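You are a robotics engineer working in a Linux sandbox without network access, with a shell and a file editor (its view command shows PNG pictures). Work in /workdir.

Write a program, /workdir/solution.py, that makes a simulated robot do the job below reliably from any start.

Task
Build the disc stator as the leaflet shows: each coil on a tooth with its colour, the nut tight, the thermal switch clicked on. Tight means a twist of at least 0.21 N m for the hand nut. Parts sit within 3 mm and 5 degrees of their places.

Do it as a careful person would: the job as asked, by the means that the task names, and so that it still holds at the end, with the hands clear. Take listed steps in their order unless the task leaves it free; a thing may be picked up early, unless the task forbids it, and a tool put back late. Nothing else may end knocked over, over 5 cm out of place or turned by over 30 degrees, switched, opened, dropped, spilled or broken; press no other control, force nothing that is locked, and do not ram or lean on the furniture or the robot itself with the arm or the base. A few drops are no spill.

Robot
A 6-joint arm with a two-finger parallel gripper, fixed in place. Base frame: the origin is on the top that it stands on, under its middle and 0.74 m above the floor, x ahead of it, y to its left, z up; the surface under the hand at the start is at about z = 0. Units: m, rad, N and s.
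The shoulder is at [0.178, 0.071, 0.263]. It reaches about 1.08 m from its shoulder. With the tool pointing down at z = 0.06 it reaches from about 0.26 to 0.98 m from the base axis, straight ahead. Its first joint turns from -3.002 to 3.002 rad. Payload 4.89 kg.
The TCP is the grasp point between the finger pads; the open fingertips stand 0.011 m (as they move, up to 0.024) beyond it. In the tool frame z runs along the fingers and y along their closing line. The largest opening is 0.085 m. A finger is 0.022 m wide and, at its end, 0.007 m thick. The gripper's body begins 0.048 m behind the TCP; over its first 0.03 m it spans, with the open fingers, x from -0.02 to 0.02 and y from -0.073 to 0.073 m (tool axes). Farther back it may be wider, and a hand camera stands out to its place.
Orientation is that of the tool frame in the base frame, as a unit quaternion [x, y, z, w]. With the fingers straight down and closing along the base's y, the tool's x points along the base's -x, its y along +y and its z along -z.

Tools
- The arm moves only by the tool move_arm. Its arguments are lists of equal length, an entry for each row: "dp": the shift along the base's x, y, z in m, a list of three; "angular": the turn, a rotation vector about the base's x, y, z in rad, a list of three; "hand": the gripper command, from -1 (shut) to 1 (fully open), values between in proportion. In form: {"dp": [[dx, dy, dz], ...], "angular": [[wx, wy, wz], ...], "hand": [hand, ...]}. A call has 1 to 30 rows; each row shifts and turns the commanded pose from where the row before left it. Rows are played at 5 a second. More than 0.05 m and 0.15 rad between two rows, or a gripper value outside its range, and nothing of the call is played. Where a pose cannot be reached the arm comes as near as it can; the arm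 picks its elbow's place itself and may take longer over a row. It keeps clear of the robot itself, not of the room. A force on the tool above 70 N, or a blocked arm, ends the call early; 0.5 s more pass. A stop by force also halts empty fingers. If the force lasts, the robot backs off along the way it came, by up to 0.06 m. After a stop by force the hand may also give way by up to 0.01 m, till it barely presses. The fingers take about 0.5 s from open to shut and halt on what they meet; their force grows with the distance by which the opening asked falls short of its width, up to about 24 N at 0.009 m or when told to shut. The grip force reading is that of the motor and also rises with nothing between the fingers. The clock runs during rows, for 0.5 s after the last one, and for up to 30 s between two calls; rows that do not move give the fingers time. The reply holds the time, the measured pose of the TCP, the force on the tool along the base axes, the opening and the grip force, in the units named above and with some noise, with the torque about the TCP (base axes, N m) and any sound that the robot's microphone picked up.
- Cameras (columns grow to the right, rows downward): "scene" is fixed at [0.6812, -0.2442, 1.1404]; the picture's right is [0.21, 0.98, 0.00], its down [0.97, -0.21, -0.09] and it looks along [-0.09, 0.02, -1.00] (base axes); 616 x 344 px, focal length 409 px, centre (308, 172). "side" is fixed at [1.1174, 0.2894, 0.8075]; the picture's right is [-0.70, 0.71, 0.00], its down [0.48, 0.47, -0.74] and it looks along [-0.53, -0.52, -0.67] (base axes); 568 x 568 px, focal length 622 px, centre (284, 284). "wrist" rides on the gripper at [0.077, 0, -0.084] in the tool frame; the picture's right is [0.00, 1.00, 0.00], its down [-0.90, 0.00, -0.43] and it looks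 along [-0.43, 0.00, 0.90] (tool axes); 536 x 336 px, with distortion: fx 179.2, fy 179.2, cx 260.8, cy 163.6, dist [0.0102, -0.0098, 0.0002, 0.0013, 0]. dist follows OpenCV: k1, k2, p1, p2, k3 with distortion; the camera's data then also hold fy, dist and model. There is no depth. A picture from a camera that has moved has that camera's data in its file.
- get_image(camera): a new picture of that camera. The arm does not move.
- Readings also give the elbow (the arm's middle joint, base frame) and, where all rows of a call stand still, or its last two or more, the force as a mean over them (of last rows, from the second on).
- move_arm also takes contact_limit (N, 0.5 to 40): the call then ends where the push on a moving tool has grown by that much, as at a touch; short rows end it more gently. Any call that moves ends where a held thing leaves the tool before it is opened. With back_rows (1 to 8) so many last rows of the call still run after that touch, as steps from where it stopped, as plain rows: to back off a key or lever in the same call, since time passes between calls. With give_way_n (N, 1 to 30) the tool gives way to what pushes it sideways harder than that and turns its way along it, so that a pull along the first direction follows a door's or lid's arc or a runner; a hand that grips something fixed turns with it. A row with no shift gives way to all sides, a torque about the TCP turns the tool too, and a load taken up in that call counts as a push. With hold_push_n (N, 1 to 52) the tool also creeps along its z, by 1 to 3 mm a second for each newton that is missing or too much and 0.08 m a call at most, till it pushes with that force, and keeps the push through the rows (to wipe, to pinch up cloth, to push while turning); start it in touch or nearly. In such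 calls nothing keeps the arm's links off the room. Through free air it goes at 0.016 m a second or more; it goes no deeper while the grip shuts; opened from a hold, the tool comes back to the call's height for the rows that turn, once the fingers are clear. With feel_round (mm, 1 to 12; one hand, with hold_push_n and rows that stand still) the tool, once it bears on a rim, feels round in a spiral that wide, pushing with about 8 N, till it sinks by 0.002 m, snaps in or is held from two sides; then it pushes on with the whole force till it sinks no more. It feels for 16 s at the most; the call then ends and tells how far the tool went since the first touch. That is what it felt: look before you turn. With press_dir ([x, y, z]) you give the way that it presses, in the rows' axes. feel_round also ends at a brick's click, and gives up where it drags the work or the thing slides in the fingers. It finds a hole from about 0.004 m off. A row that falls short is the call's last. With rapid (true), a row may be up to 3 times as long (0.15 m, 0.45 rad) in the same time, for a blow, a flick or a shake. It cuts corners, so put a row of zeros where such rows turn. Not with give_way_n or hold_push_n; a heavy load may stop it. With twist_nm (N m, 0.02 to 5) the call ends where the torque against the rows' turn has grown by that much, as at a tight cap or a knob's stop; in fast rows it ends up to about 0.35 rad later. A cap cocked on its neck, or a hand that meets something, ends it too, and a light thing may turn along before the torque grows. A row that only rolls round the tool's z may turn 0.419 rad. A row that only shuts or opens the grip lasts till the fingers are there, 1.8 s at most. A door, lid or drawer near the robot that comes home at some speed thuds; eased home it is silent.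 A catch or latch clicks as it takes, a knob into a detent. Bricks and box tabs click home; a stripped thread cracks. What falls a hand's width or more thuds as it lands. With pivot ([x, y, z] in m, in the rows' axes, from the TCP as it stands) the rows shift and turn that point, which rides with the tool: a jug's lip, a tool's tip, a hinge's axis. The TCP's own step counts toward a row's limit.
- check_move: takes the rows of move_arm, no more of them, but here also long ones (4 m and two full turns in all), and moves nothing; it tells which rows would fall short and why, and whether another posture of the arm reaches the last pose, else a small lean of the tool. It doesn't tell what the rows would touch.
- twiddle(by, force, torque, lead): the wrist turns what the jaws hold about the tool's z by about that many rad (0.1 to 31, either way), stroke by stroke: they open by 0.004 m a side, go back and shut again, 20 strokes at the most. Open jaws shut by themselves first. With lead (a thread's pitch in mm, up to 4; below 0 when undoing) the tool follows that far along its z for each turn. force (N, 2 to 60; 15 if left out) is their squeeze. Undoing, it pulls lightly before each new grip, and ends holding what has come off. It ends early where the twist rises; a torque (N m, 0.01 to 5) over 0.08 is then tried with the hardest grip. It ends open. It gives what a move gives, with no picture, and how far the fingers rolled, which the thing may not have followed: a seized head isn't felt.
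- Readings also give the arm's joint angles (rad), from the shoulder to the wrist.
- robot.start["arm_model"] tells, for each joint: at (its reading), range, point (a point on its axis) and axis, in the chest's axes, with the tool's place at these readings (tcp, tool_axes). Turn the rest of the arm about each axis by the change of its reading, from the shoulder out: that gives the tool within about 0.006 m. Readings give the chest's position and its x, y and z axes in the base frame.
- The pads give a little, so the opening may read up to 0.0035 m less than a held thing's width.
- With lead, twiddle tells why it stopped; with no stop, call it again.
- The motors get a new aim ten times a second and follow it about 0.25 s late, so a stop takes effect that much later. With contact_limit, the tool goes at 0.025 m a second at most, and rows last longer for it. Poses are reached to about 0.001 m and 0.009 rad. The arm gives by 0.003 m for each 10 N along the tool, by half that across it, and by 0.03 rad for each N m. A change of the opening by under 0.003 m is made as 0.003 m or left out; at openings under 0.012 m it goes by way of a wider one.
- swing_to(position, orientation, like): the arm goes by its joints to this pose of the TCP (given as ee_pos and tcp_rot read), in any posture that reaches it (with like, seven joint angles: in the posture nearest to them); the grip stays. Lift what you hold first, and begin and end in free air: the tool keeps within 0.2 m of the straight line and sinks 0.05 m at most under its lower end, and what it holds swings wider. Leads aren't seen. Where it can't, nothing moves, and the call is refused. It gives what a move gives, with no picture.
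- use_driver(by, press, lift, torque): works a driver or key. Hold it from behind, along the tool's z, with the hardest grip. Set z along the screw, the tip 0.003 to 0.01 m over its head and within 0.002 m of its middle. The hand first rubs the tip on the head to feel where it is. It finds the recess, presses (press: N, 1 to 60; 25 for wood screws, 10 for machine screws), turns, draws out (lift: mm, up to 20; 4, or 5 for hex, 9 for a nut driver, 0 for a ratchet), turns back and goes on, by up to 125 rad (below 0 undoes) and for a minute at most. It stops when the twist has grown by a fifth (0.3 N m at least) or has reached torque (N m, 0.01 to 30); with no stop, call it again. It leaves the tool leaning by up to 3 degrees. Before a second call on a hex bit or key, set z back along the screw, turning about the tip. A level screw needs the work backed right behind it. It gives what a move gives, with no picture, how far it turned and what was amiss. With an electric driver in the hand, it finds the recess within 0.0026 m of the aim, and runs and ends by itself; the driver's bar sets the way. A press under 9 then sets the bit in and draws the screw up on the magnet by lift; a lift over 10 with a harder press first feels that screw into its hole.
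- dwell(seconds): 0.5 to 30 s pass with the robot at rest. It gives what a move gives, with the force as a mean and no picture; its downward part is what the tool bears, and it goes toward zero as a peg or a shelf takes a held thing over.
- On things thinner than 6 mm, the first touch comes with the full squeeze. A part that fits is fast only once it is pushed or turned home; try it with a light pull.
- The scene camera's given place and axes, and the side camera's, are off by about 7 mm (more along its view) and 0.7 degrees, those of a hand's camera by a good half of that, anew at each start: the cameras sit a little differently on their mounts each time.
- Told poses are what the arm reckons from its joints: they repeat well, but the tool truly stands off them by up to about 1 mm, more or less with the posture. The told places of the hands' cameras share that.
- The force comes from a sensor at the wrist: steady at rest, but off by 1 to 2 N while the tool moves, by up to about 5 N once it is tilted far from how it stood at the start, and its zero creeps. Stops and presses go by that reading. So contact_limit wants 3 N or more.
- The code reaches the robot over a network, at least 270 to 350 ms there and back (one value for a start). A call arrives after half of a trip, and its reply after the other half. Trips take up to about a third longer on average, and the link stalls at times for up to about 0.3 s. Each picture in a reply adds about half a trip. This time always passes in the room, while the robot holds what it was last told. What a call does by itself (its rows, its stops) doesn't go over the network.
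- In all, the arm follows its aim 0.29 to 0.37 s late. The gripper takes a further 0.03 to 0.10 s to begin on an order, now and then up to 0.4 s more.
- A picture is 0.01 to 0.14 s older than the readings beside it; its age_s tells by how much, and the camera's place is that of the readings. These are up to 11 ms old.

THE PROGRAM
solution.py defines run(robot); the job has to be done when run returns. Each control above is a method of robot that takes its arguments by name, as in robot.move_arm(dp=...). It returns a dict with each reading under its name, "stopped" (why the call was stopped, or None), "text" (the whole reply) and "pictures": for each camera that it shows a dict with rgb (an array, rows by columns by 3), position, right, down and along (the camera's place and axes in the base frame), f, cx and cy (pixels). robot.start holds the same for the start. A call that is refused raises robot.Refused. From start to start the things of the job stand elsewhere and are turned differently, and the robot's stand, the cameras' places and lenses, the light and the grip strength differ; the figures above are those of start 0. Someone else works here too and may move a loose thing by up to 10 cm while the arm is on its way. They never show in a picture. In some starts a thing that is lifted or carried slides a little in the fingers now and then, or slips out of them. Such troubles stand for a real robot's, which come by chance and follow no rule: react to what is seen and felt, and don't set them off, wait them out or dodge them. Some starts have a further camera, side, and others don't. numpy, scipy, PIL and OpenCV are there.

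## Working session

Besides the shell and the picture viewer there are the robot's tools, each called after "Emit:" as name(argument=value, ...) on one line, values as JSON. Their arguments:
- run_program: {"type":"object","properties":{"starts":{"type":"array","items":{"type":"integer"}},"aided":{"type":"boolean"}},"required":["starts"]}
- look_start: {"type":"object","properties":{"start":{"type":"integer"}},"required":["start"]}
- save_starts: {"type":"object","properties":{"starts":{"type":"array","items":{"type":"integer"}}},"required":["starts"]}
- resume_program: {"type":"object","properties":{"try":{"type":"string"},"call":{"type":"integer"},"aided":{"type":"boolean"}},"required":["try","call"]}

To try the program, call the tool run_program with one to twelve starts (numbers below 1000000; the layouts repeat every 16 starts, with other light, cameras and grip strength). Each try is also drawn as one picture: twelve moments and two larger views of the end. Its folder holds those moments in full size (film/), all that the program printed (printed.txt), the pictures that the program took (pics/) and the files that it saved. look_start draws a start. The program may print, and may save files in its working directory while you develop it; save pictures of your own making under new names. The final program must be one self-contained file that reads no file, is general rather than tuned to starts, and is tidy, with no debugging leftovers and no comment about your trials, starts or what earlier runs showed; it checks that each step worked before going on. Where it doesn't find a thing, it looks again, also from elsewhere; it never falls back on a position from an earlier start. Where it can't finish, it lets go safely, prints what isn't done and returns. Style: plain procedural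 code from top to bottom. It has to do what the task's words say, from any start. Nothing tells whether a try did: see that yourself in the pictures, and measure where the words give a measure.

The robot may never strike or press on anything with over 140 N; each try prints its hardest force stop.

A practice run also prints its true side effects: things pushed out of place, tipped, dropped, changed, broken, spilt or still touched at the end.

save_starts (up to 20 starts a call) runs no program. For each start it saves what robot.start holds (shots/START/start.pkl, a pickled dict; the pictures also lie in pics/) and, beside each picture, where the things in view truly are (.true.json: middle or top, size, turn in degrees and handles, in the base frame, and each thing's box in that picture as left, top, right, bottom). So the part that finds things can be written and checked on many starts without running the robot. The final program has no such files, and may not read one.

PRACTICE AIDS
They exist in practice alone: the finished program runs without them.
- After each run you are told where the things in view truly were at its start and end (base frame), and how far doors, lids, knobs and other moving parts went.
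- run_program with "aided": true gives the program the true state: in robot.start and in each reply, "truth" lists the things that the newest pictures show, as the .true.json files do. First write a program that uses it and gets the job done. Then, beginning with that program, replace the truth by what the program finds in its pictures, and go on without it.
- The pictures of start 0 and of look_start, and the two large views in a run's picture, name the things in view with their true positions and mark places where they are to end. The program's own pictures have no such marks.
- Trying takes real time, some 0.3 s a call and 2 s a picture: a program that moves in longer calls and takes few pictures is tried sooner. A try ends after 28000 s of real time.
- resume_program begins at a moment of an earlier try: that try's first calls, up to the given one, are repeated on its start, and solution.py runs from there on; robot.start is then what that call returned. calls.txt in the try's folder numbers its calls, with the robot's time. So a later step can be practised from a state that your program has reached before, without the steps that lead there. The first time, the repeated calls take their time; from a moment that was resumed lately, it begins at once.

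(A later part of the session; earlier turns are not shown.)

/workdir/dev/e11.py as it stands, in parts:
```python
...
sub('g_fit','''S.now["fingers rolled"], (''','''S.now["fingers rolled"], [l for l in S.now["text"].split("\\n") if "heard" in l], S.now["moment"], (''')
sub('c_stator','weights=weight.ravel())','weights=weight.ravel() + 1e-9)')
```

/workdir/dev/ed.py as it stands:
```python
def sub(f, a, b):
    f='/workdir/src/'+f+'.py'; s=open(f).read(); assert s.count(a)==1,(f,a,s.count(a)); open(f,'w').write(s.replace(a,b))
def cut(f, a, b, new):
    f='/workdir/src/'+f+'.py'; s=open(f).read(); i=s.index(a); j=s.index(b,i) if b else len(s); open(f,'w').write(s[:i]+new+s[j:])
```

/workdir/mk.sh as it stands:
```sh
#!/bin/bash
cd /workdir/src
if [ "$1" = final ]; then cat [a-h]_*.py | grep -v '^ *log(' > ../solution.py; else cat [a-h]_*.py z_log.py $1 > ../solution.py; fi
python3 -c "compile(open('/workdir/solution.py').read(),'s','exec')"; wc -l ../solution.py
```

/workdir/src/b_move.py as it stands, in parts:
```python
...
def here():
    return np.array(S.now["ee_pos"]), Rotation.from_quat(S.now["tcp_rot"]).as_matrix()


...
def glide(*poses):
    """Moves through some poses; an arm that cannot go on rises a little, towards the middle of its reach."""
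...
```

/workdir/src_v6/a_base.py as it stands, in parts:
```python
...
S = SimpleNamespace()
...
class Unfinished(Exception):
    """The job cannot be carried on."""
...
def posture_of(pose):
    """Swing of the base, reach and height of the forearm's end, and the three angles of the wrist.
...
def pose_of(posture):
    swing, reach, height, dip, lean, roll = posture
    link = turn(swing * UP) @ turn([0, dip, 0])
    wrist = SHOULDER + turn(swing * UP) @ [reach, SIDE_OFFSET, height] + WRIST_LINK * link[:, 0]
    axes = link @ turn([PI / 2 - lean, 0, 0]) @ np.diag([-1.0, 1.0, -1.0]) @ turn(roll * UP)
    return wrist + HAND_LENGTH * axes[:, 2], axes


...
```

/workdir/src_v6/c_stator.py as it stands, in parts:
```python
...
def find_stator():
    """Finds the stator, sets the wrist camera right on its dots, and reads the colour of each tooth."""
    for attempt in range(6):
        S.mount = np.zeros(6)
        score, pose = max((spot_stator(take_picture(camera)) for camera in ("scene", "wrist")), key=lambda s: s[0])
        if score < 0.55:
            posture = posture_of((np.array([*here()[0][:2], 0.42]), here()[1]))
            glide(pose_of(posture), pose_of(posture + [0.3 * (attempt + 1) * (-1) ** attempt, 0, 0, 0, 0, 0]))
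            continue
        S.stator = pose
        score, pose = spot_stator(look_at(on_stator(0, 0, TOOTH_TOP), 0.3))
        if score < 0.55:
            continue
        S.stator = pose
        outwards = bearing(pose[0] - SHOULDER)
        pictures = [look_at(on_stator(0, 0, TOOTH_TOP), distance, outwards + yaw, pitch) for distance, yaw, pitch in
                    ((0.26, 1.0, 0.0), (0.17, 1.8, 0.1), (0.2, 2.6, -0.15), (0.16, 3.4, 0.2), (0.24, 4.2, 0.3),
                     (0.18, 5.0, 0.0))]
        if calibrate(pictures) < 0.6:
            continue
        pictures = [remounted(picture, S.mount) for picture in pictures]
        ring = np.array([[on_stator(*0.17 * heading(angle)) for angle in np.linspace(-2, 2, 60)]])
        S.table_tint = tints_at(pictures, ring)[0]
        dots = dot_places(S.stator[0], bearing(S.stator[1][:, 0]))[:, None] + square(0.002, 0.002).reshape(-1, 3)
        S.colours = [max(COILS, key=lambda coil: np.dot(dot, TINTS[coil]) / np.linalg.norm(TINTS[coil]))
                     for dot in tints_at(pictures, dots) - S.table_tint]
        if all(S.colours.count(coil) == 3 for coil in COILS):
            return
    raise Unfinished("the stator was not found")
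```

```bash
cd /workdir/dev; python3 - <<'E'
from ed import *
sub('c_stator','''    for attempt in range(6):
        S.mount = np.zeros(6)
''','''    for swing in (None, -1.1, -0.7, -0.3, 0.1, 0.5):
        if swing is not None:
            raised = np.array([*here()[0][:2], 0.42]), here()[1]
            with suppress(Setback):
                glide(raised, pose_of([swing, 0.4, *posture_of(raised)[2:]]))
        S.mount = np.zeros(6)
''')
sub('c_stator','''            posture = posture_of((np.array([*here()[0][:2], 0.42]), here()[1]))
            glide(pose_of(posture), pose_of(posture + [0.3 * (attempt + 1) * (-1) ** attempt, 0, 0, 0, 0, 0]))
''','')
E
cd ..; cat > src/z_r.py <<'E'

_spot=spot_stator; CNT=[0]
def spot_stator(p):
    CNT[0]+=1; s,pose=_spot(p)
    if CNT[0]<=10:
        print(CNT[0], round(float(s),2), S.now['ee_pos'], S.now['joint angles'][0]); return 0.0,pose
    return s,pose
def overview(yaw=None):
    print(S.stator[0], S.colours); raise Unfinished('end of test')
E
./mk.sh z_r.py
```

```text
1456 ../solution.py
```

Emit:
resume_program(try="063_start150", call=1)

```text
start 150: the program ran to its end; ended at 60 s after 40 calls; force stops 0; side effects: none; picture: runs/067_start150/film.png
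truly, at the start (base frame, m): red coil middle [0.523, -0.36, 0.012], turned -86.0 degrees; yellow coil middle [0.953, -0.229, 0.012], turned -13.0 degrees; blue coil middle [0.681, -0.173, 0.012], turned -2.0 degrees; red coil middle [0.794, -0.304, 0.012], turned -135.0 degrees; yellow coil middle [0.653, -0.237, 0.012], turned 88.0 degrees; blue coil middle [0.293, -0.101, 0.012], turned 49.0 degrees; red coil middle [0.803, -0.112, 0.012], turned -11.0 degrees; yellow coil middle [0.513, -0.033, 0.012], turned -108.0 degrees; blue coil middle [0.447, -0.383, 0.012], turned -123.0 degrees; centre bush middle [0.771, -0.406, 0.012], turned -164.0 degrees; connection board middle [0.207, -0.402, 0.009], turned 18.0 degrees; hand nut middle [0.166, -0.134, 0.008], turned 176.0 degrees; thermal switch middle [0.655, -0.414, 0.008], turned 130.0 degrees; leaflet middle [0.504, -0.552, 0.133], turned 177.0 degrees; leaflet middle [-0.15, -0.539, 0.133], turned -180.0 degrees
truly, at the end (base frame, m): red coil middle [0.523, -0.36, 0.012], turned -86.0 degrees; yellow coil middle [0.953, -0.229, 0.012], turned -13.0 degrees; blue coil middle [0.681, -0.173, 0.012], turned -2.0 degrees; red coil middle [0.794, -0.304, 0.012], turned -135.0 degrees; yellow coil middle [0.653, -0.237, 0.012], turned 88.0 degrees; blue coil middle [0.293, -0.101, 0.012], turned 49.0 degrees; red coil middle [0.803, -0.112, 0.012], turned -11.0 degrees; yellow coil middle [0.513, -0.033, 0.012], turned -108.0 degrees; blue coil middle [0.447, -0.383, 0.012], turned -123.0 degrees; centre bush middle [0.771, -0.406, 0.012], turned -164.0 degrees; connection board middle [0.207, -0.402, 0.009], turned 18.0 degrees; hand nut middle [0.166, -0.134, 0.008], turned 176.0 degrees; thermal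 switch middle [0.655, -0.414, 0.008], turned 130.0 degrees; leaflet middle [0.504, -0.552, 0.133], turned 177.0 degrees
1 0.85 [0.2422, -0.5983, 0.272] -1.492
2 0.16 [0.2422, -0.5983, 0.272] -1.492
3 0.86 [0.4064, -0.3839, 0.4199] -1.096
4 0.85 [0.4064, -0.3839, 0.4199] -1.096
5 0.85 [0.5281, -0.2214, 0.4201] -0.7
6 0.87 [0.5281, -0.2214, 0.4201] -0.7
7 0.58 [0.5765, -0.0211, 0.4198] -0.302
8 0.47 [0.5765, -0.0211, 0.4198] -0.302
9 0.85 [0.543, 0.184, 0.4207] 0.103
10 0.18 [0.543, 0.184, 0.4207] 0.103
[ 0.47   -0.2349  0.    ] ['blue coil', 'red coil', 'yellow coil', 'blue coil', 'red coil', 'yellow coil', 'blue coil', 'red coil', 'yellow coil']
Stopped: end of test. Not done: red coil, yellow coil, blue coil, centre bush, connection board, hand nut, thermal switch.
```

```bash
cd /workdir; rm -rf src_v7; cp -r src src_v7; ./mk.sh final; awk 'length>120{print FNR": "length}' solution.py; grep -n 'log(' solution.py; md5sum solution.py; cp solution.py tmp/final_v7.py
```

```text
1395 ../solution.py
217:    logs = np.log(np.maximum(rgb, 0) + 4)
e81eb62371ca72da41d3a6a5c7ceec86  solution.py
```

Emit:
run_program(starts=[150,71,160,161,162,163,164,165,166,167,168,169], aided=false)

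```text
start 150: the program ran to its end; ended at 918 s after 430 calls; force stops 0; side effects: none; picture: runs/068_start150/film.png
truly, at the start (base frame, m): red coil middle [0.523, -0.36, 0.012], turned -86.0 degrees; yellow coil middle [0.953, -0.229, 0.012], turned -13.0 degrees; blue coil middle [0.681, -0.173, 0.012], turned -2.0 degrees; red coil middle [0.794, -0.304, 0.012], turned -135.0 degrees; yellow coil middle [0.653, -0.237, 0.012], turned 88.0 degrees; blue coil middle [0.293, -0.101, 0.012], turned 49.0 degrees; red coil middle [0.803, -0.112, 0.012], turned -11.0 degrees; yellow coil middle [0.513, -0.033, 0.012], turned -108.0 degrees; blue coil middle [0.447, -0.383, 0.012], turned -123.0 degrees; centre bush middle [0.771, -0.406, 0.012], turned -164.0 degrees; connection board middle [0.207, -0.402, 0.009], turned 18.0 degrees; hand nut middle [0.166, -0.134, 0.008], turned 176.0 degrees; thermal switch middle [0.655, -0.414, 0.008], turned 130.0 degrees; leaflet middle [0.504, -0.552, 0.133], turned 177.0 degrees; leaflet middle [-0.15, -0.539, 0.133], turned -180.0 degrees
truly, at the end (base frame, m): red coil middle [0.417, -0.204, 0.034], turned 150.0 degrees; yellow coil middle [0.491, -0.178, 0.034], turned 70.0 degrees; blue coil middle [0.53, -0.246, 0.034], turned -10.0 degrees; red coil middle [0.47, -0.296, 0.034], turned -91.0 degrees; yellow coil middle [0.41, -0.246, 0.034], turned -170.0 degrees; blue coil middle [0.449, -0.178, 0.034], turned 110.0 degrees; red coil middle [0.523, -0.204, 0.034], turned 30.0 degrees; yellow coil middle [0.509, -0.281, 0.034], turned -50.0 degrees; blue coil middle [0.431, -0.282, 0.034], turned -130.0 degrees; centre bush middle [0.47, -0.235, 0.034], turned 107.0 degrees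; connection board middle [0.47, -0.235, 0.055], turned 152.0 degrees; hand nut middle [0.47, -0.235, 0.072], turned 110.0 degrees; thermal switch middle [0.47, -0.135, 0.035], turned 180.0 degrees; leaflet middle [0.504, -0.552, 0.133], turned 177.0 degrees
The stator is built.

start 71: the program ran to its end; ended at 448 s after 263 calls; force stops 0; side effects: none; picture: runs/068_start71/film.png
truly, at the start (base frame, m): red coil middle [0.253, -0.217, 0.012], turned 159.0 degrees; yellow coil middle [0.413, -0.644, 0.012], turned 147.0 degrees; blue coil middle [0.262, -0.698, 0.012], turned 114.0 degrees; red coil middle [0.568, -0.677, 0.012], turned 180.0 degrees; yellow coil middle [0.407, -0.525, 0.012], turned -38.0 degrees; blue coil middle [0.281, -0.361, 0.012], turned -134.0 degrees; red coil middle [0.47, -0.819, 0.012], turned -159.0 degrees; yellow coil middle [-0.195, -0.375, 0.012], turned 89.0 degrees; blue coil middle [0.092, -0.61, 0.012], turned 2.0 degrees; centre bush middle [0.35, -0.419, 0.012], turned 35.0 degrees; connection board middle [-0.042, -0.442, 0.009], turned -131.0 degrees; hand nut middle [-0.006, -0.255, 0.008], turned -130.0 degrees; thermal switch middle [0.323, -0.589, 0.008], turned -143.0 degrees; leaflet middle [-0.006, -0.724, 0.133], turned 135.0 degrees
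truly, at the end (base frame, m): red coil middle [0.225, -0.514, 0.034], turned -15.0 degrees; yellow coil middle [0.116, -0.464, 0.034], turned 145.0 degrees; blue coil middle [0.262, -0.698, 0.012], turned 114.0 degrees; red coil middle [0.123, -0.542, 0.034], turned -134.0 degrees; yellow coil middle [0.222, -0.473, 0.034], turned 25.0 degrees; blue coil middle [0.281, -0.361, 0.012], turned -134.0 degrees; red coil middle [0.15, -0.44, 0.034], turned 105.0 degrees; yellow coil middle [-0.247, -0.4, 0.012], turned 92.0 degrees; blue coil middle [0.092, -0.61, 0.012], turned 2.0 degrees; centre bush middle [0.35, -0.419, 0.012], turned 35.0 degrees; connection board middle [-0.042, -0.442, 0.009], turned -131.0 degrees; hand nut middle [-0.006, -0.255, 0.008], turned -130.0 degrees; thermal switch middle [0.323, -0.589, 0.008], turned -143.0 degrees; scrap tray middle [-0.219, -0.184, 0.015], turned 135.0 degrees; leaflet middle [-0.487, -0.275, 0.133], turned 135.0 degrees; new carbon brush middle [-0.122, -0.118, 0.029], turned 135.0 degrees
Trying again: the red coil slipped out of the fingers.
Trying again: the fingers did not close on the yellow coil.
Trying again: a yellow coil lies out of reach.
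Trying again: the arm stopped on its way: stopped in row 2: the arm was blocked (forearm on something outside); the commanded pose is now the measured one.
Trying again: the arm stopped on its way: out of reach.
Trying again: the arm stopped on its way: out of reach.
Trying again: the arm stopped on its way: out of reach.
Trying again: the arm stopped on its way: out of reach.
Trying again: the arm stopped on its way: out of reach.
Trying again: the arm stopped on its way: out of reach.
Trying again: the arm stopped on its way: out of reach.
Trying again: the arm stopped on its way: out of reach.
Trying again: the arm stopped on its way: out of reach.
Trying again: the arm stopped on its way: out of reach.
Trying again: the arm stopped on its way: out of reach.
Stopped: the yellow coil could not be fitted. Not done: yellow coil, blue coil, centre bush, connection board, hand nut, thermal switch.

start 160: the program ran to its end; ended at 961 s after 462 calls; force stops 0; side effects: none; picture: runs/068_start160/film.png
truly, at the start (base frame, m): red coil middle [0.401, -0.39, 0.012], turned 166.0 degrees; yellow coil middle [0.771, -0.341, 0.012], turned -168.0 degrees; blue coil middle [0.887, -0.393, 0.012], turned -116.0 degrees; red coil middle [0.628, -0.085, 0.012], turned 12.0 degrees; yellow coil middle [0.753, -0.058, 0.012], turned 89.0 degrees; blue coil middle [0.252, -0.207, 0.012], turned -111.0 degrees; red coil middle [0.849, -0.226, 0.012], turned -36.0 degrees; yellow coil middle [0.515, -0.026, 0.012], turned 21.0 degrees; blue coil middle [0.296, -0.386, 0.012], turned -3.0 degrees; centre bush middle [0.667, -0.296, 0.012], turned 52.0 degrees; connection board middle [0.165, -0.376, 0.009], turned 15.0 degrees; hand nut middle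 [0.297, -0.123, 0.008], turned -142.0 degrees; thermal switch middle [0.756, -0.273, 0.008], turned -2.0 degrees
truly, at the end (base frame, m): red coil middle [0.523, -0.204, 0.034], turned 30.0 degrees; yellow coil middle [0.51, -0.282, 0.034], turned -50.0 degrees; blue coil middle [0.432, -0.282, 0.034], turned -130.0 degrees; red coil middle [0.417, -0.205, 0.034], turned 150.0 degrees; yellow coil middle [0.491, -0.178, 0.034], turned 70.0 degrees; blue coil middle [0.53, -0.246, 0.034], turned -10.0 degrees; red coil middle [0.47, -0.296, 0.034], turned -90.0 degrees; yellow coil middle [0.41, -0.246, 0.034], turned -170.0 degrees; blue coil middle [0.449, -0.178, 0.034], turned 110.0 degrees; centre bush middle [0.47, -0.235, 0.034], turned 7.0 degrees; connection board middle [0.47, -0.235, 0.055], turned 105.0 degrees; hand nut middle [0.47, -0.235, 0.072], turned 153.0 degrees; thermal switch middle [0.47, -0.135, 0.035], turned 180.0 degrees; leaflet middle [0.484, -0.557, 0.133], turned -179.0 degrees
Trying again: the red coil slipped out of the fingers.
The stator is built.

start 161: the program ran to its end; ended at 1012 s after 455 calls; force stops 0; side effects: none; picture: runs/068_start161/film.png
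truly, at the start (base frame, m): red coil middle [0.356, -0.377, 0.012], turned -86.0 degrees; yellow coil middle [0.679, -0.384, 0.012], turned -119.0 degrees; blue coil middle [0.844, -0.336, 0.012], turned 136.0 degrees; red coil middle [0.708, -0.247, 0.012], turned -162.0 degrees; yellow coil middle [0.758, -0.086, 0.012], turned -92.0 degrees; blue coil middle [0.464, -0.043, 0.012], turned 111.0 degrees; red coil middle [0.966, -0.168, 0.012], turned 43.0 degrees; yellow coil middle [0.237, -0.345, 0.012], turned 141.0 degrees; blue coil middle [0.274, -0.223, 0.012], turned 145.0 degrees; centre bush middle [0.762, -0.33, 0.012], turned -105.0 degrees; connection board middle [0.347, -0.114, 0.009], turned -110.0 degrees; hand nut middle [0.158, -0.255, 0.008], turned 4.0 degrees; thermal switch middle [0.831, -0.238, 0.008], turned 147.0 degrees
truly, at the end (base frame, m): red coil middle [0.52, -0.296, 0.034], turned -90.0 degrees; yellow coil middle [0.46, -0.246, 0.034], turned -170.0 degrees; blue coil middle [0.499, -0.178, 0.034], turned 110.0 degrees; red coil middle [0.573, -0.205, 0.034], turned 30.0 degrees; yellow coil middle [0.559, -0.282, 0.034], turned -50.0 degrees; blue coil middle [0.481, -0.281, 0.034], turned -130.0 degrees; red coil middle [0.467, -0.205, 0.034], turned 150.0 degrees; yellow coil middle [0.541, -0.178, 0.034], turned 70.0 degrees; blue coil middle [0.58, -0.246, 0.034], turned -10.0 degrees; centre bush middle [0.52, -0.235, 0.034], turned -16.0 degrees; connection board middle [0.52, -0.235, 0.055], turned -111.0 degrees; hand nut middle [0.52, -0.235, 0.072], turned 32.0 degrees; thermal switch middle [0.52, -0.135, 0.035], turned 180.0 degrees; leaflet middle [0.529, -0.546, 0.133], turned -177.0 degrees
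The stator is built.

start 162: the program ran to its end; ended at 971 s after 465 calls; force stops 0; side effects: none; picture: runs/068_start162/film.png
truly, at the start (base frame, m): red coil middle [0.185, -0.254, 0.012], turned 9.0 degrees; yellow coil middle [0.946, -0.461, 0.012], turned -7.0 degrees; blue coil middle [0.805, -0.288, 0.012], turned 50.0 degrees; red coil middle [0.584, -0.11, 0.012], turned 30.0 degrees; yellow coil middle [0.764, -0.183, 0.012], turned 22.0 degrees; blue coil middle [0.475, -0.063, 0.012], turned -130.0 degrees; red coil middle [0.843, -0.399, 0.012], turned -120.0 degrees; yellow coil middle [0.187, -0.446, 0.012], turned -109.0 degrees; blue coil middle [0.242, -0.165, 0.012], turned -6.0 degrees; centre bush middle [0.894, -0.267, 0.012], turned -65.0 degrees; connection board middle [0.339, -0.361, 0.009], turned -115.0 degrees; hand nut middle [0.234, -0.356, 0.008], turned -94.0 degrees; thermal switch middle [0.761, -0.401, 0.008], turned 16.0 degrees
truly, at the end (base frame, m): red coil middle [0.573, -0.254, 0.034], turned 30.0 degrees; yellow coil middle [0.56, -0.331, 0.034], turned -50.0 degrees; blue coil middle [0.58, -0.296, 0.034], turned -10.0 degrees; red coil middle [0.52, -0.346, 0.034], turned -90.0 degrees; yellow coil middle [0.541, -0.227, 0.034], turned 70.0 degrees; blue coil middle [0.481, -0.331, 0.034], turned -130.0 degrees; red coil middle [0.467, -0.254, 0.034], turned 150.0 degrees; yellow coil middle [0.46, -0.296, 0.034], turned -170.0 degrees; blue coil middle [0.499, -0.227, 0.034], turned 110.0 degrees; centre bush middle [0.52, -0.285, 0.034], turned -155.0 degrees; connection board middle [0.521, -0.285, 0.055], turned -70.0 degrees; hand nut middle [0.52, -0.285, 0.072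], turned -114.0 degrees; thermal switch middle [0.52, -0.185, 0.035], turned 180.0 degrees; leaflet middle [0.581, -0.599, 0.133], turned -176.0 degrees
The stator is built.

start 163: the program ran to its end; ended at 814 s after 405 calls; force stops 0; side effects: none; picture: runs/068_start163/film.png
truly, at the start (base frame, m): red coil middle [0.629, -0.41, 0.012], turned 104.0 degrees; yellow coil middle [0.842, -0.3, 0.012], turned 98.0 degrees; blue coil middle [0.717, -0.338, 0.012], turned 29.0 degrees; red coil middle [0.92, -0.431, 0.012], turned -147.0 degrees; yellow coil middle [0.735, -0.023, 0.012], turned 87.0 degrees; blue coil middle [0.168, -0.442, 0.012], turned 41.0 degrees; red coil middle [0.723, -0.158, 0.012], turned 50.0 degrees; yellow coil middle [0.327, -0.253, 0.012], turned -92.0 degrees; blue coil middle [0.342, -0.147, 0.012], turned -146.0 degrees; centre bush middle [0.989, -0.294, 0.012], turned 74.0 degrees; connection board middle [0.318, -0.394, 0.009], turned -169.0 degrees; hand nut middle [0.447, -0.427, 0.008], turned -129.0 degrees; thermal switch middle [0.723, -0.268, 0.008], turned 160.0 degrees; scrap tray middle [0.025, -0.335, 0.015], turned -180.0 degrees; leaflet middle [0.585, -0.575, 0.133], turned 176.0 degrees
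truly, at the end (base frame, m): red coil middle [0.573, -0.255, 0.034], turned 30.0 degrees; yellow coil middle [0.559, -0.331, 0.034], turned -50.0 degrees; blue coil middle [0.481, -0.332, 0.034], turned -130.0 degrees; red coil middle [0.52, -0.346, 0.034], turned -90.0 degrees; yellow coil middle [0.46, -0.295, 0.034], turned -170.0 degrees; blue coil middle [0.58, -0.296, 0.034], turned -10.0 degrees; red coil middle [0.468, -0.254, 0.034], turned 150.0 degrees; yellow coil middle [0.541, -0.228, 0.034], turned 70.0 degrees; blue coil middle [0.5, -0.228, 0.034], turned 110.0 degrees; centre bush middle [0.52, -0.285, 0.034], turned 53.0 degrees; connection board middle [0.52, -0.285, 0.055], turned -124.0 degrees; hand nut middle [0.52, -0.285, 0.072], turned -149.0 degrees; thermal switch middle [0.52, -0.185, 0.035], turned -180.0 degrees; leaflet middle [0.585, -0.575, 0.133], turned 176.0 degrees
The stator is built.

start 164: the program ran to its end; ended at 994 s after 488 calls; force stops 0; side effects: none; picture: runs/068_start164/film.png
truly, at the start (base frame, m): red coil middle [0.139, -0.457, 0.012], turned 41.0 degrees; yellow coil middle [0.371, -0.9, 0.012], turned 80.0 degrees; blue coil middle [0.152, -0.67, 0.012], turned -25.0 degrees; red coil middle [0.425, -0.765, 0.012], turned -177.0 degrees; yellow coil middle [0.468, -0.937, 0.012], turned 2.0 degrees; blue coil middle [0.285, -0.378, 0.012], turned -63.0 degrees; red coil middle [0.543, -0.754, 0.012], turned -127.0 degrees; yellow coil middle [0.025, -0.438, 0.012], turned 52.0 degrees; blue coil middle [0.344, -0.441, 0.012], turned 3.0 degrees; centre bush middle [0.68, -0.613, 0.012], turned 137.0 degrees; connection board middle [0.08, -0.52, 0.009], turned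 136.0 degrees; hand nut middle [0.258, -0.474, 0.008], turned 98.0 degrees; thermal switch middle [0.263, -0.804, 0.008], turned 165.0 degrees; leaflet middle [0.021, -0.772, 0.133], turned 131.0 degrees
truly, at the end (base frame, m): red coil middle [0.366, -0.656, 0.034], turned -15.0 degrees; yellow coil middle [0.363, -0.615, 0.034], turned 25.0 degrees; blue coil middle [0.342, -0.69, 0.034], turned -55.0 degrees; red coil middle [0.265, -0.683, 0.034], turned -135.0 degrees; yellow coil middle [0.302, -0.701, 0.034], turned -95.0 degrees; blue coil middle [0.247, -0.646, 0.034], turned -175.0 degrees; red coil middle [0.291, -0.581, 0.034], turned 105.0 degrees; yellow coil middle [0.257, -0.605, 0.034], turned 144.0 degrees; blue coil middle [0.334, -0.584, 0.034], turned 65.0 degrees; centre bush middle [0.308, -0.64, 0.034], turned 135.0 degrees; connection board middle [0.307, -0.64, 0.055], turned 135.0 degrees; hand nut middle [0.308, -0.64, 0.072], turned 81.0 degrees; thermal switch middle [0.378, -0.569, 0.035], turned 135.0 degrees; leaflet middle [0.021, -0.772, 0.133], turned 131.0 degrees
Trying again: the fingers did not close on the red coil.
Trying again: the red coil slipped out of the fingers.
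The stator is built.

start 165: the program ran to its end; ended at 900 s after 431 calls; force stops 0; side effects: none; picture: runs/068_start165/film.png
truly, at the start (base frame, m): red coil middle [0.353, -0.439, 0.012], turned 61.0 degrees; yellow coil middle [0.433, -0.132, 0.012], turned 109.0 degrees; blue coil middle [0.725, -0.318, 0.012], turned 30.0 degrees; red coil middle [0.7, -0.208, 0.012], turned 56.0 degrees; yellow coil middle [0.618, -0.259, 0.012], turned 68.0 degrees; blue coil middle [0.358, -0.123, 0.012], turned -95.0 degrees; red coil middle [0.596, -0.402, 0.012], turned 137.0 degrees; yellow coil middle [0.196, -0.118, 0.012], turned 20.0 degrees; blue coil middle [0.104, -0.293, 0.012], turned 67.0 degrees; centre bush middle [0.427, -0.441, 0.012], turned 158.0 degrees; connection board middle [0.233, -0.3, 0.009], turned 170.0 degrees; hand nut middle [0.149, -0.518, 0.008], turned 109.0 degrees; thermal switch middle [0.855, -0.402, 0.008], turned -175.0 degrees; leaflet middle [0.484, -0.592, 0.133], turned -179.0 degrees; scrap tray middle [-0.075, -0.335, 0.015], turned -180.0 degrees; leaflet middle [-0.2, -0.589, 0.133], turned -180.0 degrees
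truly, at the end (base frame, m): red coil middle [0.473, -0.255, 0.034], turned 30.0 degrees; yellow coil middle [0.441, -0.228, 0.034], turned 70.0 degrees; blue coil middle [0.48, -0.295, 0.034], turned -11.0 degrees; red coil middle [0.367, -0.255, 0.034], turned 151.0 degrees; yellow coil middle [0.459, -0.332, 0.034], turned -50.0 degrees; blue coil middle [0.381, -0.332, 0.034], turned -130.0 degrees; red coil middle [0.42, -0.346, 0.034], turned -90.0 degrees; yellow coil middle [0.36, -0.295, 0.034], turned -170.0 degrees; blue coil middle [0.399, -0.228, 0.034], turned 110.0 degrees; centre bush middle [0.42, -0.285, 0.034], turned -113.0 degrees; connection board middle [0.42, -0.285, 0.055], turned -145.0 degrees; hand nut middle [0.42, -0.285, 0.072], turned -159.0 degrees; thermal switch middle [0.42, -0.185, 0.035], turned 180.0 degrees; leaflet middle [0.484, -0.592, 0.133], turned -179.0 degrees
The stator is built.

start 166: the program ran to its end; ended at 1046 s after 474 calls; force stops 0; side effects: none; picture: runs/068_start166/film.png
truly, at the start (base frame, m): red coil middle [0.523, -0.36, 0.012], turned -86.0 degrees; yellow coil middle [0.953, -0.229, 0.012], turned -13.0 degrees; blue coil middle [0.681, -0.173, 0.012], turned -2.0 degrees; red coil middle [0.794, -0.304, 0.012], turned -135.0 degrees; yellow coil middle [0.653, -0.237, 0.012], turned 88.0 degrees; blue coil middle [0.293, -0.101, 0.012], turned 49.0 degrees; red coil middle [0.803, -0.112, 0.012], turned -11.0 degrees; yellow coil middle [0.513, -0.033, 0.012], turned -107.0 degrees; blue coil middle [0.447, -0.383, 0.012], turned -123.0 degrees; centre bush middle [0.771, -0.405, 0.012], turned -164.0 degrees; connection board middle [0.207, -0.402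, 0.009], turned 18.0 degrees; hand nut middle [0.166, -0.134, 0.008], turned 176.0 degrees; thermal switch middle [0.656, -0.414, 0.008], turned 130.0 degrees; leaflet middle [0.505, -0.552, 0.133], turned 177.0 degrees
truly, at the end (base frame, m): red coil middle [0.418, -0.204, 0.034], turned 150.0 degrees; yellow coil middle [0.491, -0.178, 0.034], turned 70.0 degrees; blue coil middle [0.53, -0.245, 0.034], turned -10.0 degrees; red coil middle [0.471, -0.296, 0.034], turned -90.0 degrees; yellow coil middle [0.41, -0.246, 0.034], turned -170.0 degrees; blue coil middle [0.449, -0.177, 0.034], turned 110.0 degrees; red coil middle [0.522, -0.204, 0.034], turned 30.0 degrees; yellow coil middle [0.51, -0.281, 0.034], turned -50.0 degrees; blue coil middle [0.431, -0.282, 0.034], turned -130.0 degrees; centre bush middle [0.47, -0.235, 0.034], turned 108.0 degrees; connection board middle [0.47, -0.235, 0.055], turned 153.0 degrees; hand nut middle [0.47, -0.235, 0.072], turned 113.0 degrees; thermal switch middle [0.47, -0.135, 0.035], turned 179.0 degrees; leaflet middle [0.505, -0.552, 0.133], turned 177.0 degrees
Trying again: the fingers did not close on the red coil.
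The stator is built.

start 167: the program ran to its end; ended at 986 s after 472 calls; force stops 0; side effects: none; picture: runs/068_start167/film.png
truly, at the start (base frame, m): red coil middle [0.253, -0.217, 0.012], turned 159.0 degrees; yellow coil middle [0.413, -0.644, 0.012], turned 147.0 degrees; blue coil middle [0.262, -0.697, 0.012], turned 114.0 degrees; red coil middle [0.568, -0.677, 0.012], turned 180.0 degrees; yellow coil middle [0.407, -0.525, 0.012], turned -38.0 degrees; blue coil middle [0.281, -0.361, 0.012], turned -134.0 degrees; red coil middle [0.47, -0.819, 0.012], turned -159.0 degrees; yellow coil middle [-0.195, -0.375, 0.012], turned 89.0 degrees; blue coil middle [0.092, -0.61, 0.012], turned 2.0 degrees; centre bush middle [0.351, -0.419, 0.012], turned 35.0 degrees; connection board middle [-0.042, -0.442, 0.009], turned -131.0 degrees; hand nut middle [-0.006, -0.255, 0.008], turned -130.0 degrees; thermal switch middle [0.323, -0.589, 0.008], turned -143.0 degrees; leaflet middle [-0.006, -0.724, 0.133], turned 135.0 degrees
truly, at the end (base frame, m): red coil middle [0.123, -0.542, 0.034], turned -135.0 degrees; yellow coil middle [0.116, -0.464, 0.034], turned 145.0 degrees; blue coil middle [0.192, -0.444, 0.034], turned 65.0 degrees; red coil middle [0.225, -0.514, 0.034], turned -15.0 degrees; yellow coil middle [0.221, -0.473, 0.034], turned 25.0 degrees; blue coil middle [0.106, -0.504, 0.034], turned -175.0 degrees; red coil middle [0.15, -0.44, 0.034], turned 105.0 degrees; yellow coil middle [0.161, -0.559, 0.034], turned -95.0 degrees; blue coil middle [0.201, -0.549, 0.034], turned -56.0 degrees; centre bush middle [0.166, -0.499, 0.034], turned -55.0 degrees; connection board middle [0.166, -0.499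, 0.055], turned 139.0 degrees; hand nut middle [0.166, -0.499, 0.072], turned 119.0 degrees; thermal switch middle [0.237, -0.428, 0.035], turned 135.0 degrees; leaflet middle [-0.006, -0.724, 0.133], turned 135.0 degrees
The stator is built.

start 168: the program ran to its end; ended at 967 s after 455 calls; force stops 0; side effects: none; picture: runs/068_start168/film.png
truly, at the start (base frame, m): red coil middle [0.57, -0.06, 0.012], turned -131.0 degrees; yellow coil middle [0.538, -0.433, 0.012], turned -1.0 degrees; blue coil middle [0.779, -0.129, 0.012], turned 147.0 degrees; red coil middle [0.635, -0.428, 0.012], turned 89.0 degrees; yellow coil middle [0.93, -0.312, 0.012], turned -30.0 degrees; blue coil middle [0.176, -0.492, 0.012], turned 147.0 degrees; red coil middle [0.829, -0.32, 0.012], turned 123.0 degrees; yellow coil middle [0.283, -0.054, 0.012], turned -16.0 degrees; blue coil middle [0.323, -0.386, 0.012], turned -8.0 degrees; centre bush middle [0.835, -0.515, 0.012], turned -111.0 degrees; connection board middle [0.361, -0.175, 0.009], turned 74.0 degrees; hand nut middle [0.151, -0.405, 0.008], turned 133.0 degrees; thermal switch middle [0.838, -0.126, 0.008], turned -5.0 degrees
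truly, at the end (base frame, m): red coil middle [0.52, -0.345, 0.034], turned -90.0 degrees; yellow coil middle [0.46, -0.296, 0.034], turned -170.0 degrees; blue coil middle [0.481, -0.331, 0.034], turned -130.0 degrees; red coil middle [0.573, -0.255, 0.034], turned 30.0 degrees; yellow coil middle [0.559, -0.332, 0.034], turned -50.0 degrees; blue coil middle [0.499, -0.227, 0.034], turned 111.0 degrees; red coil middle [0.468, -0.254, 0.034], turned 150.0 degrees; yellow coil middle [0.541, -0.228, 0.034], turned 70.0 degrees; blue coil middle [0.58, -0.295, 0.034], turned -10.0 degrees; centre bush middle [0.52, -0.285, 0.034], turned -47.0 degrees; connection board middle [0.52, -0.285, 0.055], turned 74.0 degrees; hand nut middle [0.52, -0.285, 0.072], turned 158.0 degrees; thermal switch middle [0.52, -0.185, 0.035], turned -180.0 degrees; leaflet middle [0.519, -0.596, 0.133], turned -178.0 degrees
The stator is built.

start 169: the program ran to its end; ended at 857 s after 416 calls; force stops 0; side effects: none; picture: runs/068_start169/film.png
truly, at the start (base frame, m): red coil middle [0.238, -0.229, 0.012], turned 167.0 degrees; yellow coil middle [0.705, -0.365, 0.012], turned -34.0 degrees; blue coil middle [0.921, -0.257, 0.012], turned 149.0 degrees; red coil middle [0.686, -0.158, 0.012], turned -23.0 degrees; yellow coil middle [0.78, -0.154, 0.012], turned 106.0 degrees; blue coil middle [0.497, -0.422, 0.012], turned -17.0 degrees; red coil middle [0.522, -0.111, 0.012], turned 40.0 degrees; yellow coil middle [0.413, -0.076, 0.012], turned 141.0 degrees; blue coil middle [0.17, -0.498, 0.012], turned -179.0 degrees; centre bush middle [0.623, -0.422, 0.012], turned -76.0 degrees; connection board middle [0.3, -0.327, 0.009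], turned 89.0 degrees; hand nut middle [0.394, -0.415, 0.008], turned -84.0 degrees; thermal switch middle [0.794, -0.243, 0.008], turned 20.0 degrees; leaflet middle [0.489, -0.585, 0.133], turned 179.0 degrees
truly, at the end (base frame, m): red coil middle [0.468, -0.254, 0.034], turned 150.0 degrees; yellow coil middle [0.541, -0.228, 0.034], turned 70.0 degrees; blue coil middle [0.481, -0.331, 0.034], turned -130.0 degrees; red coil middle [0.52, -0.346, 0.034], turned -90.0 degrees; yellow coil middle [0.559, -0.332, 0.034], turned -50.0 degrees; blue coil middle [0.58, -0.295, 0.034], turned -11.0 degrees; red coil middle [0.573, -0.255, 0.034], turned 30.0 degrees; yellow coil middle [0.46, -0.295, 0.034], turned -170.0 degrees; blue coil middle [0.499, -0.227, 0.034], turned 110.0 degrees; centre bush middle [0.52, -0.285, 0.034], turned -15.0 degrees; connection board middle [0.52, -0.285, 0.055], turned 133.0 degrees; hand nut middle [0.52, -0.285, 0.072], turned -59.0 degrees; thermal switch middle [0.52, -0.185, 0.035], turned 180.0 degrees; leaflet middle [0.489, -0.585, 0.133], turned 179.0 degrees
Trying again: the fingers did not close on the centre bush.
The stator is built.
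```

```bash
cd /workdir; md5sum solution.py tmp/final_v7.py; ls runs/068_start71 runs/068_start71/film; cat runs/068_start71/printed.txt; wc -l solution.py; ls src
```

```text
e81eb62371ca72da41d3a6a5c7ceec86  solution.py
e81eb62371ca72da41d3a6a5c7ceec86  tmp/final_v7.py
runs/068_start71:
calls.txt
film
film.png
pics
printed.txt
solution.py

runs/068_start71/film:
00_0s.png
01_20s.png
02_45s.png
03_77s.png
04_108s.png
05_133s.png
06_170s.png
07_202s.png
08_254s.png
09_315s.png
10_373s.png
11_448s.png
Trying again: the red coil slipped out of the fingers.
Trying again: the fingers did not close on the yellow coil.
Trying again: a yellow coil lies out of reach.
Trying again: the arm stopped on its way: stopped in row 2: the arm was blocked (forearm on something outside); the commanded pose is now the measured one.
Trying again: the arm stopped on its way: out of reach.
Trying again: the arm stopped on its way: out of reach.
Trying again: the arm stopped on its way: out of reach.
Trying again: the arm stopped on its way: out of reach.
Trying again: the arm stopped on its way: out of reach.
Trying again: the arm stopped on its way: out of reach.
Trying again: the arm stopped on its way: out of reach.
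Trying again: the arm stopped on its way: out of reach.
Trying again: the arm stopped on its way: out of reach.
Trying again: the arm stopped on its way: out of reach.
Trying again: the arm stopped on its way: out of reach.
Stopped: the yellow coil could not be fitted. Not done: yellow coil, blue coil, centre bush, connection board, hand nut, thermal switch.
1395 solution.py
a_base.py
b_move.py
c_stator.py
d_parts.py
e_find.py
f_handle.py
g_fit.py
z_gather.py
z_log.py
z_r.py
z_x.py
```

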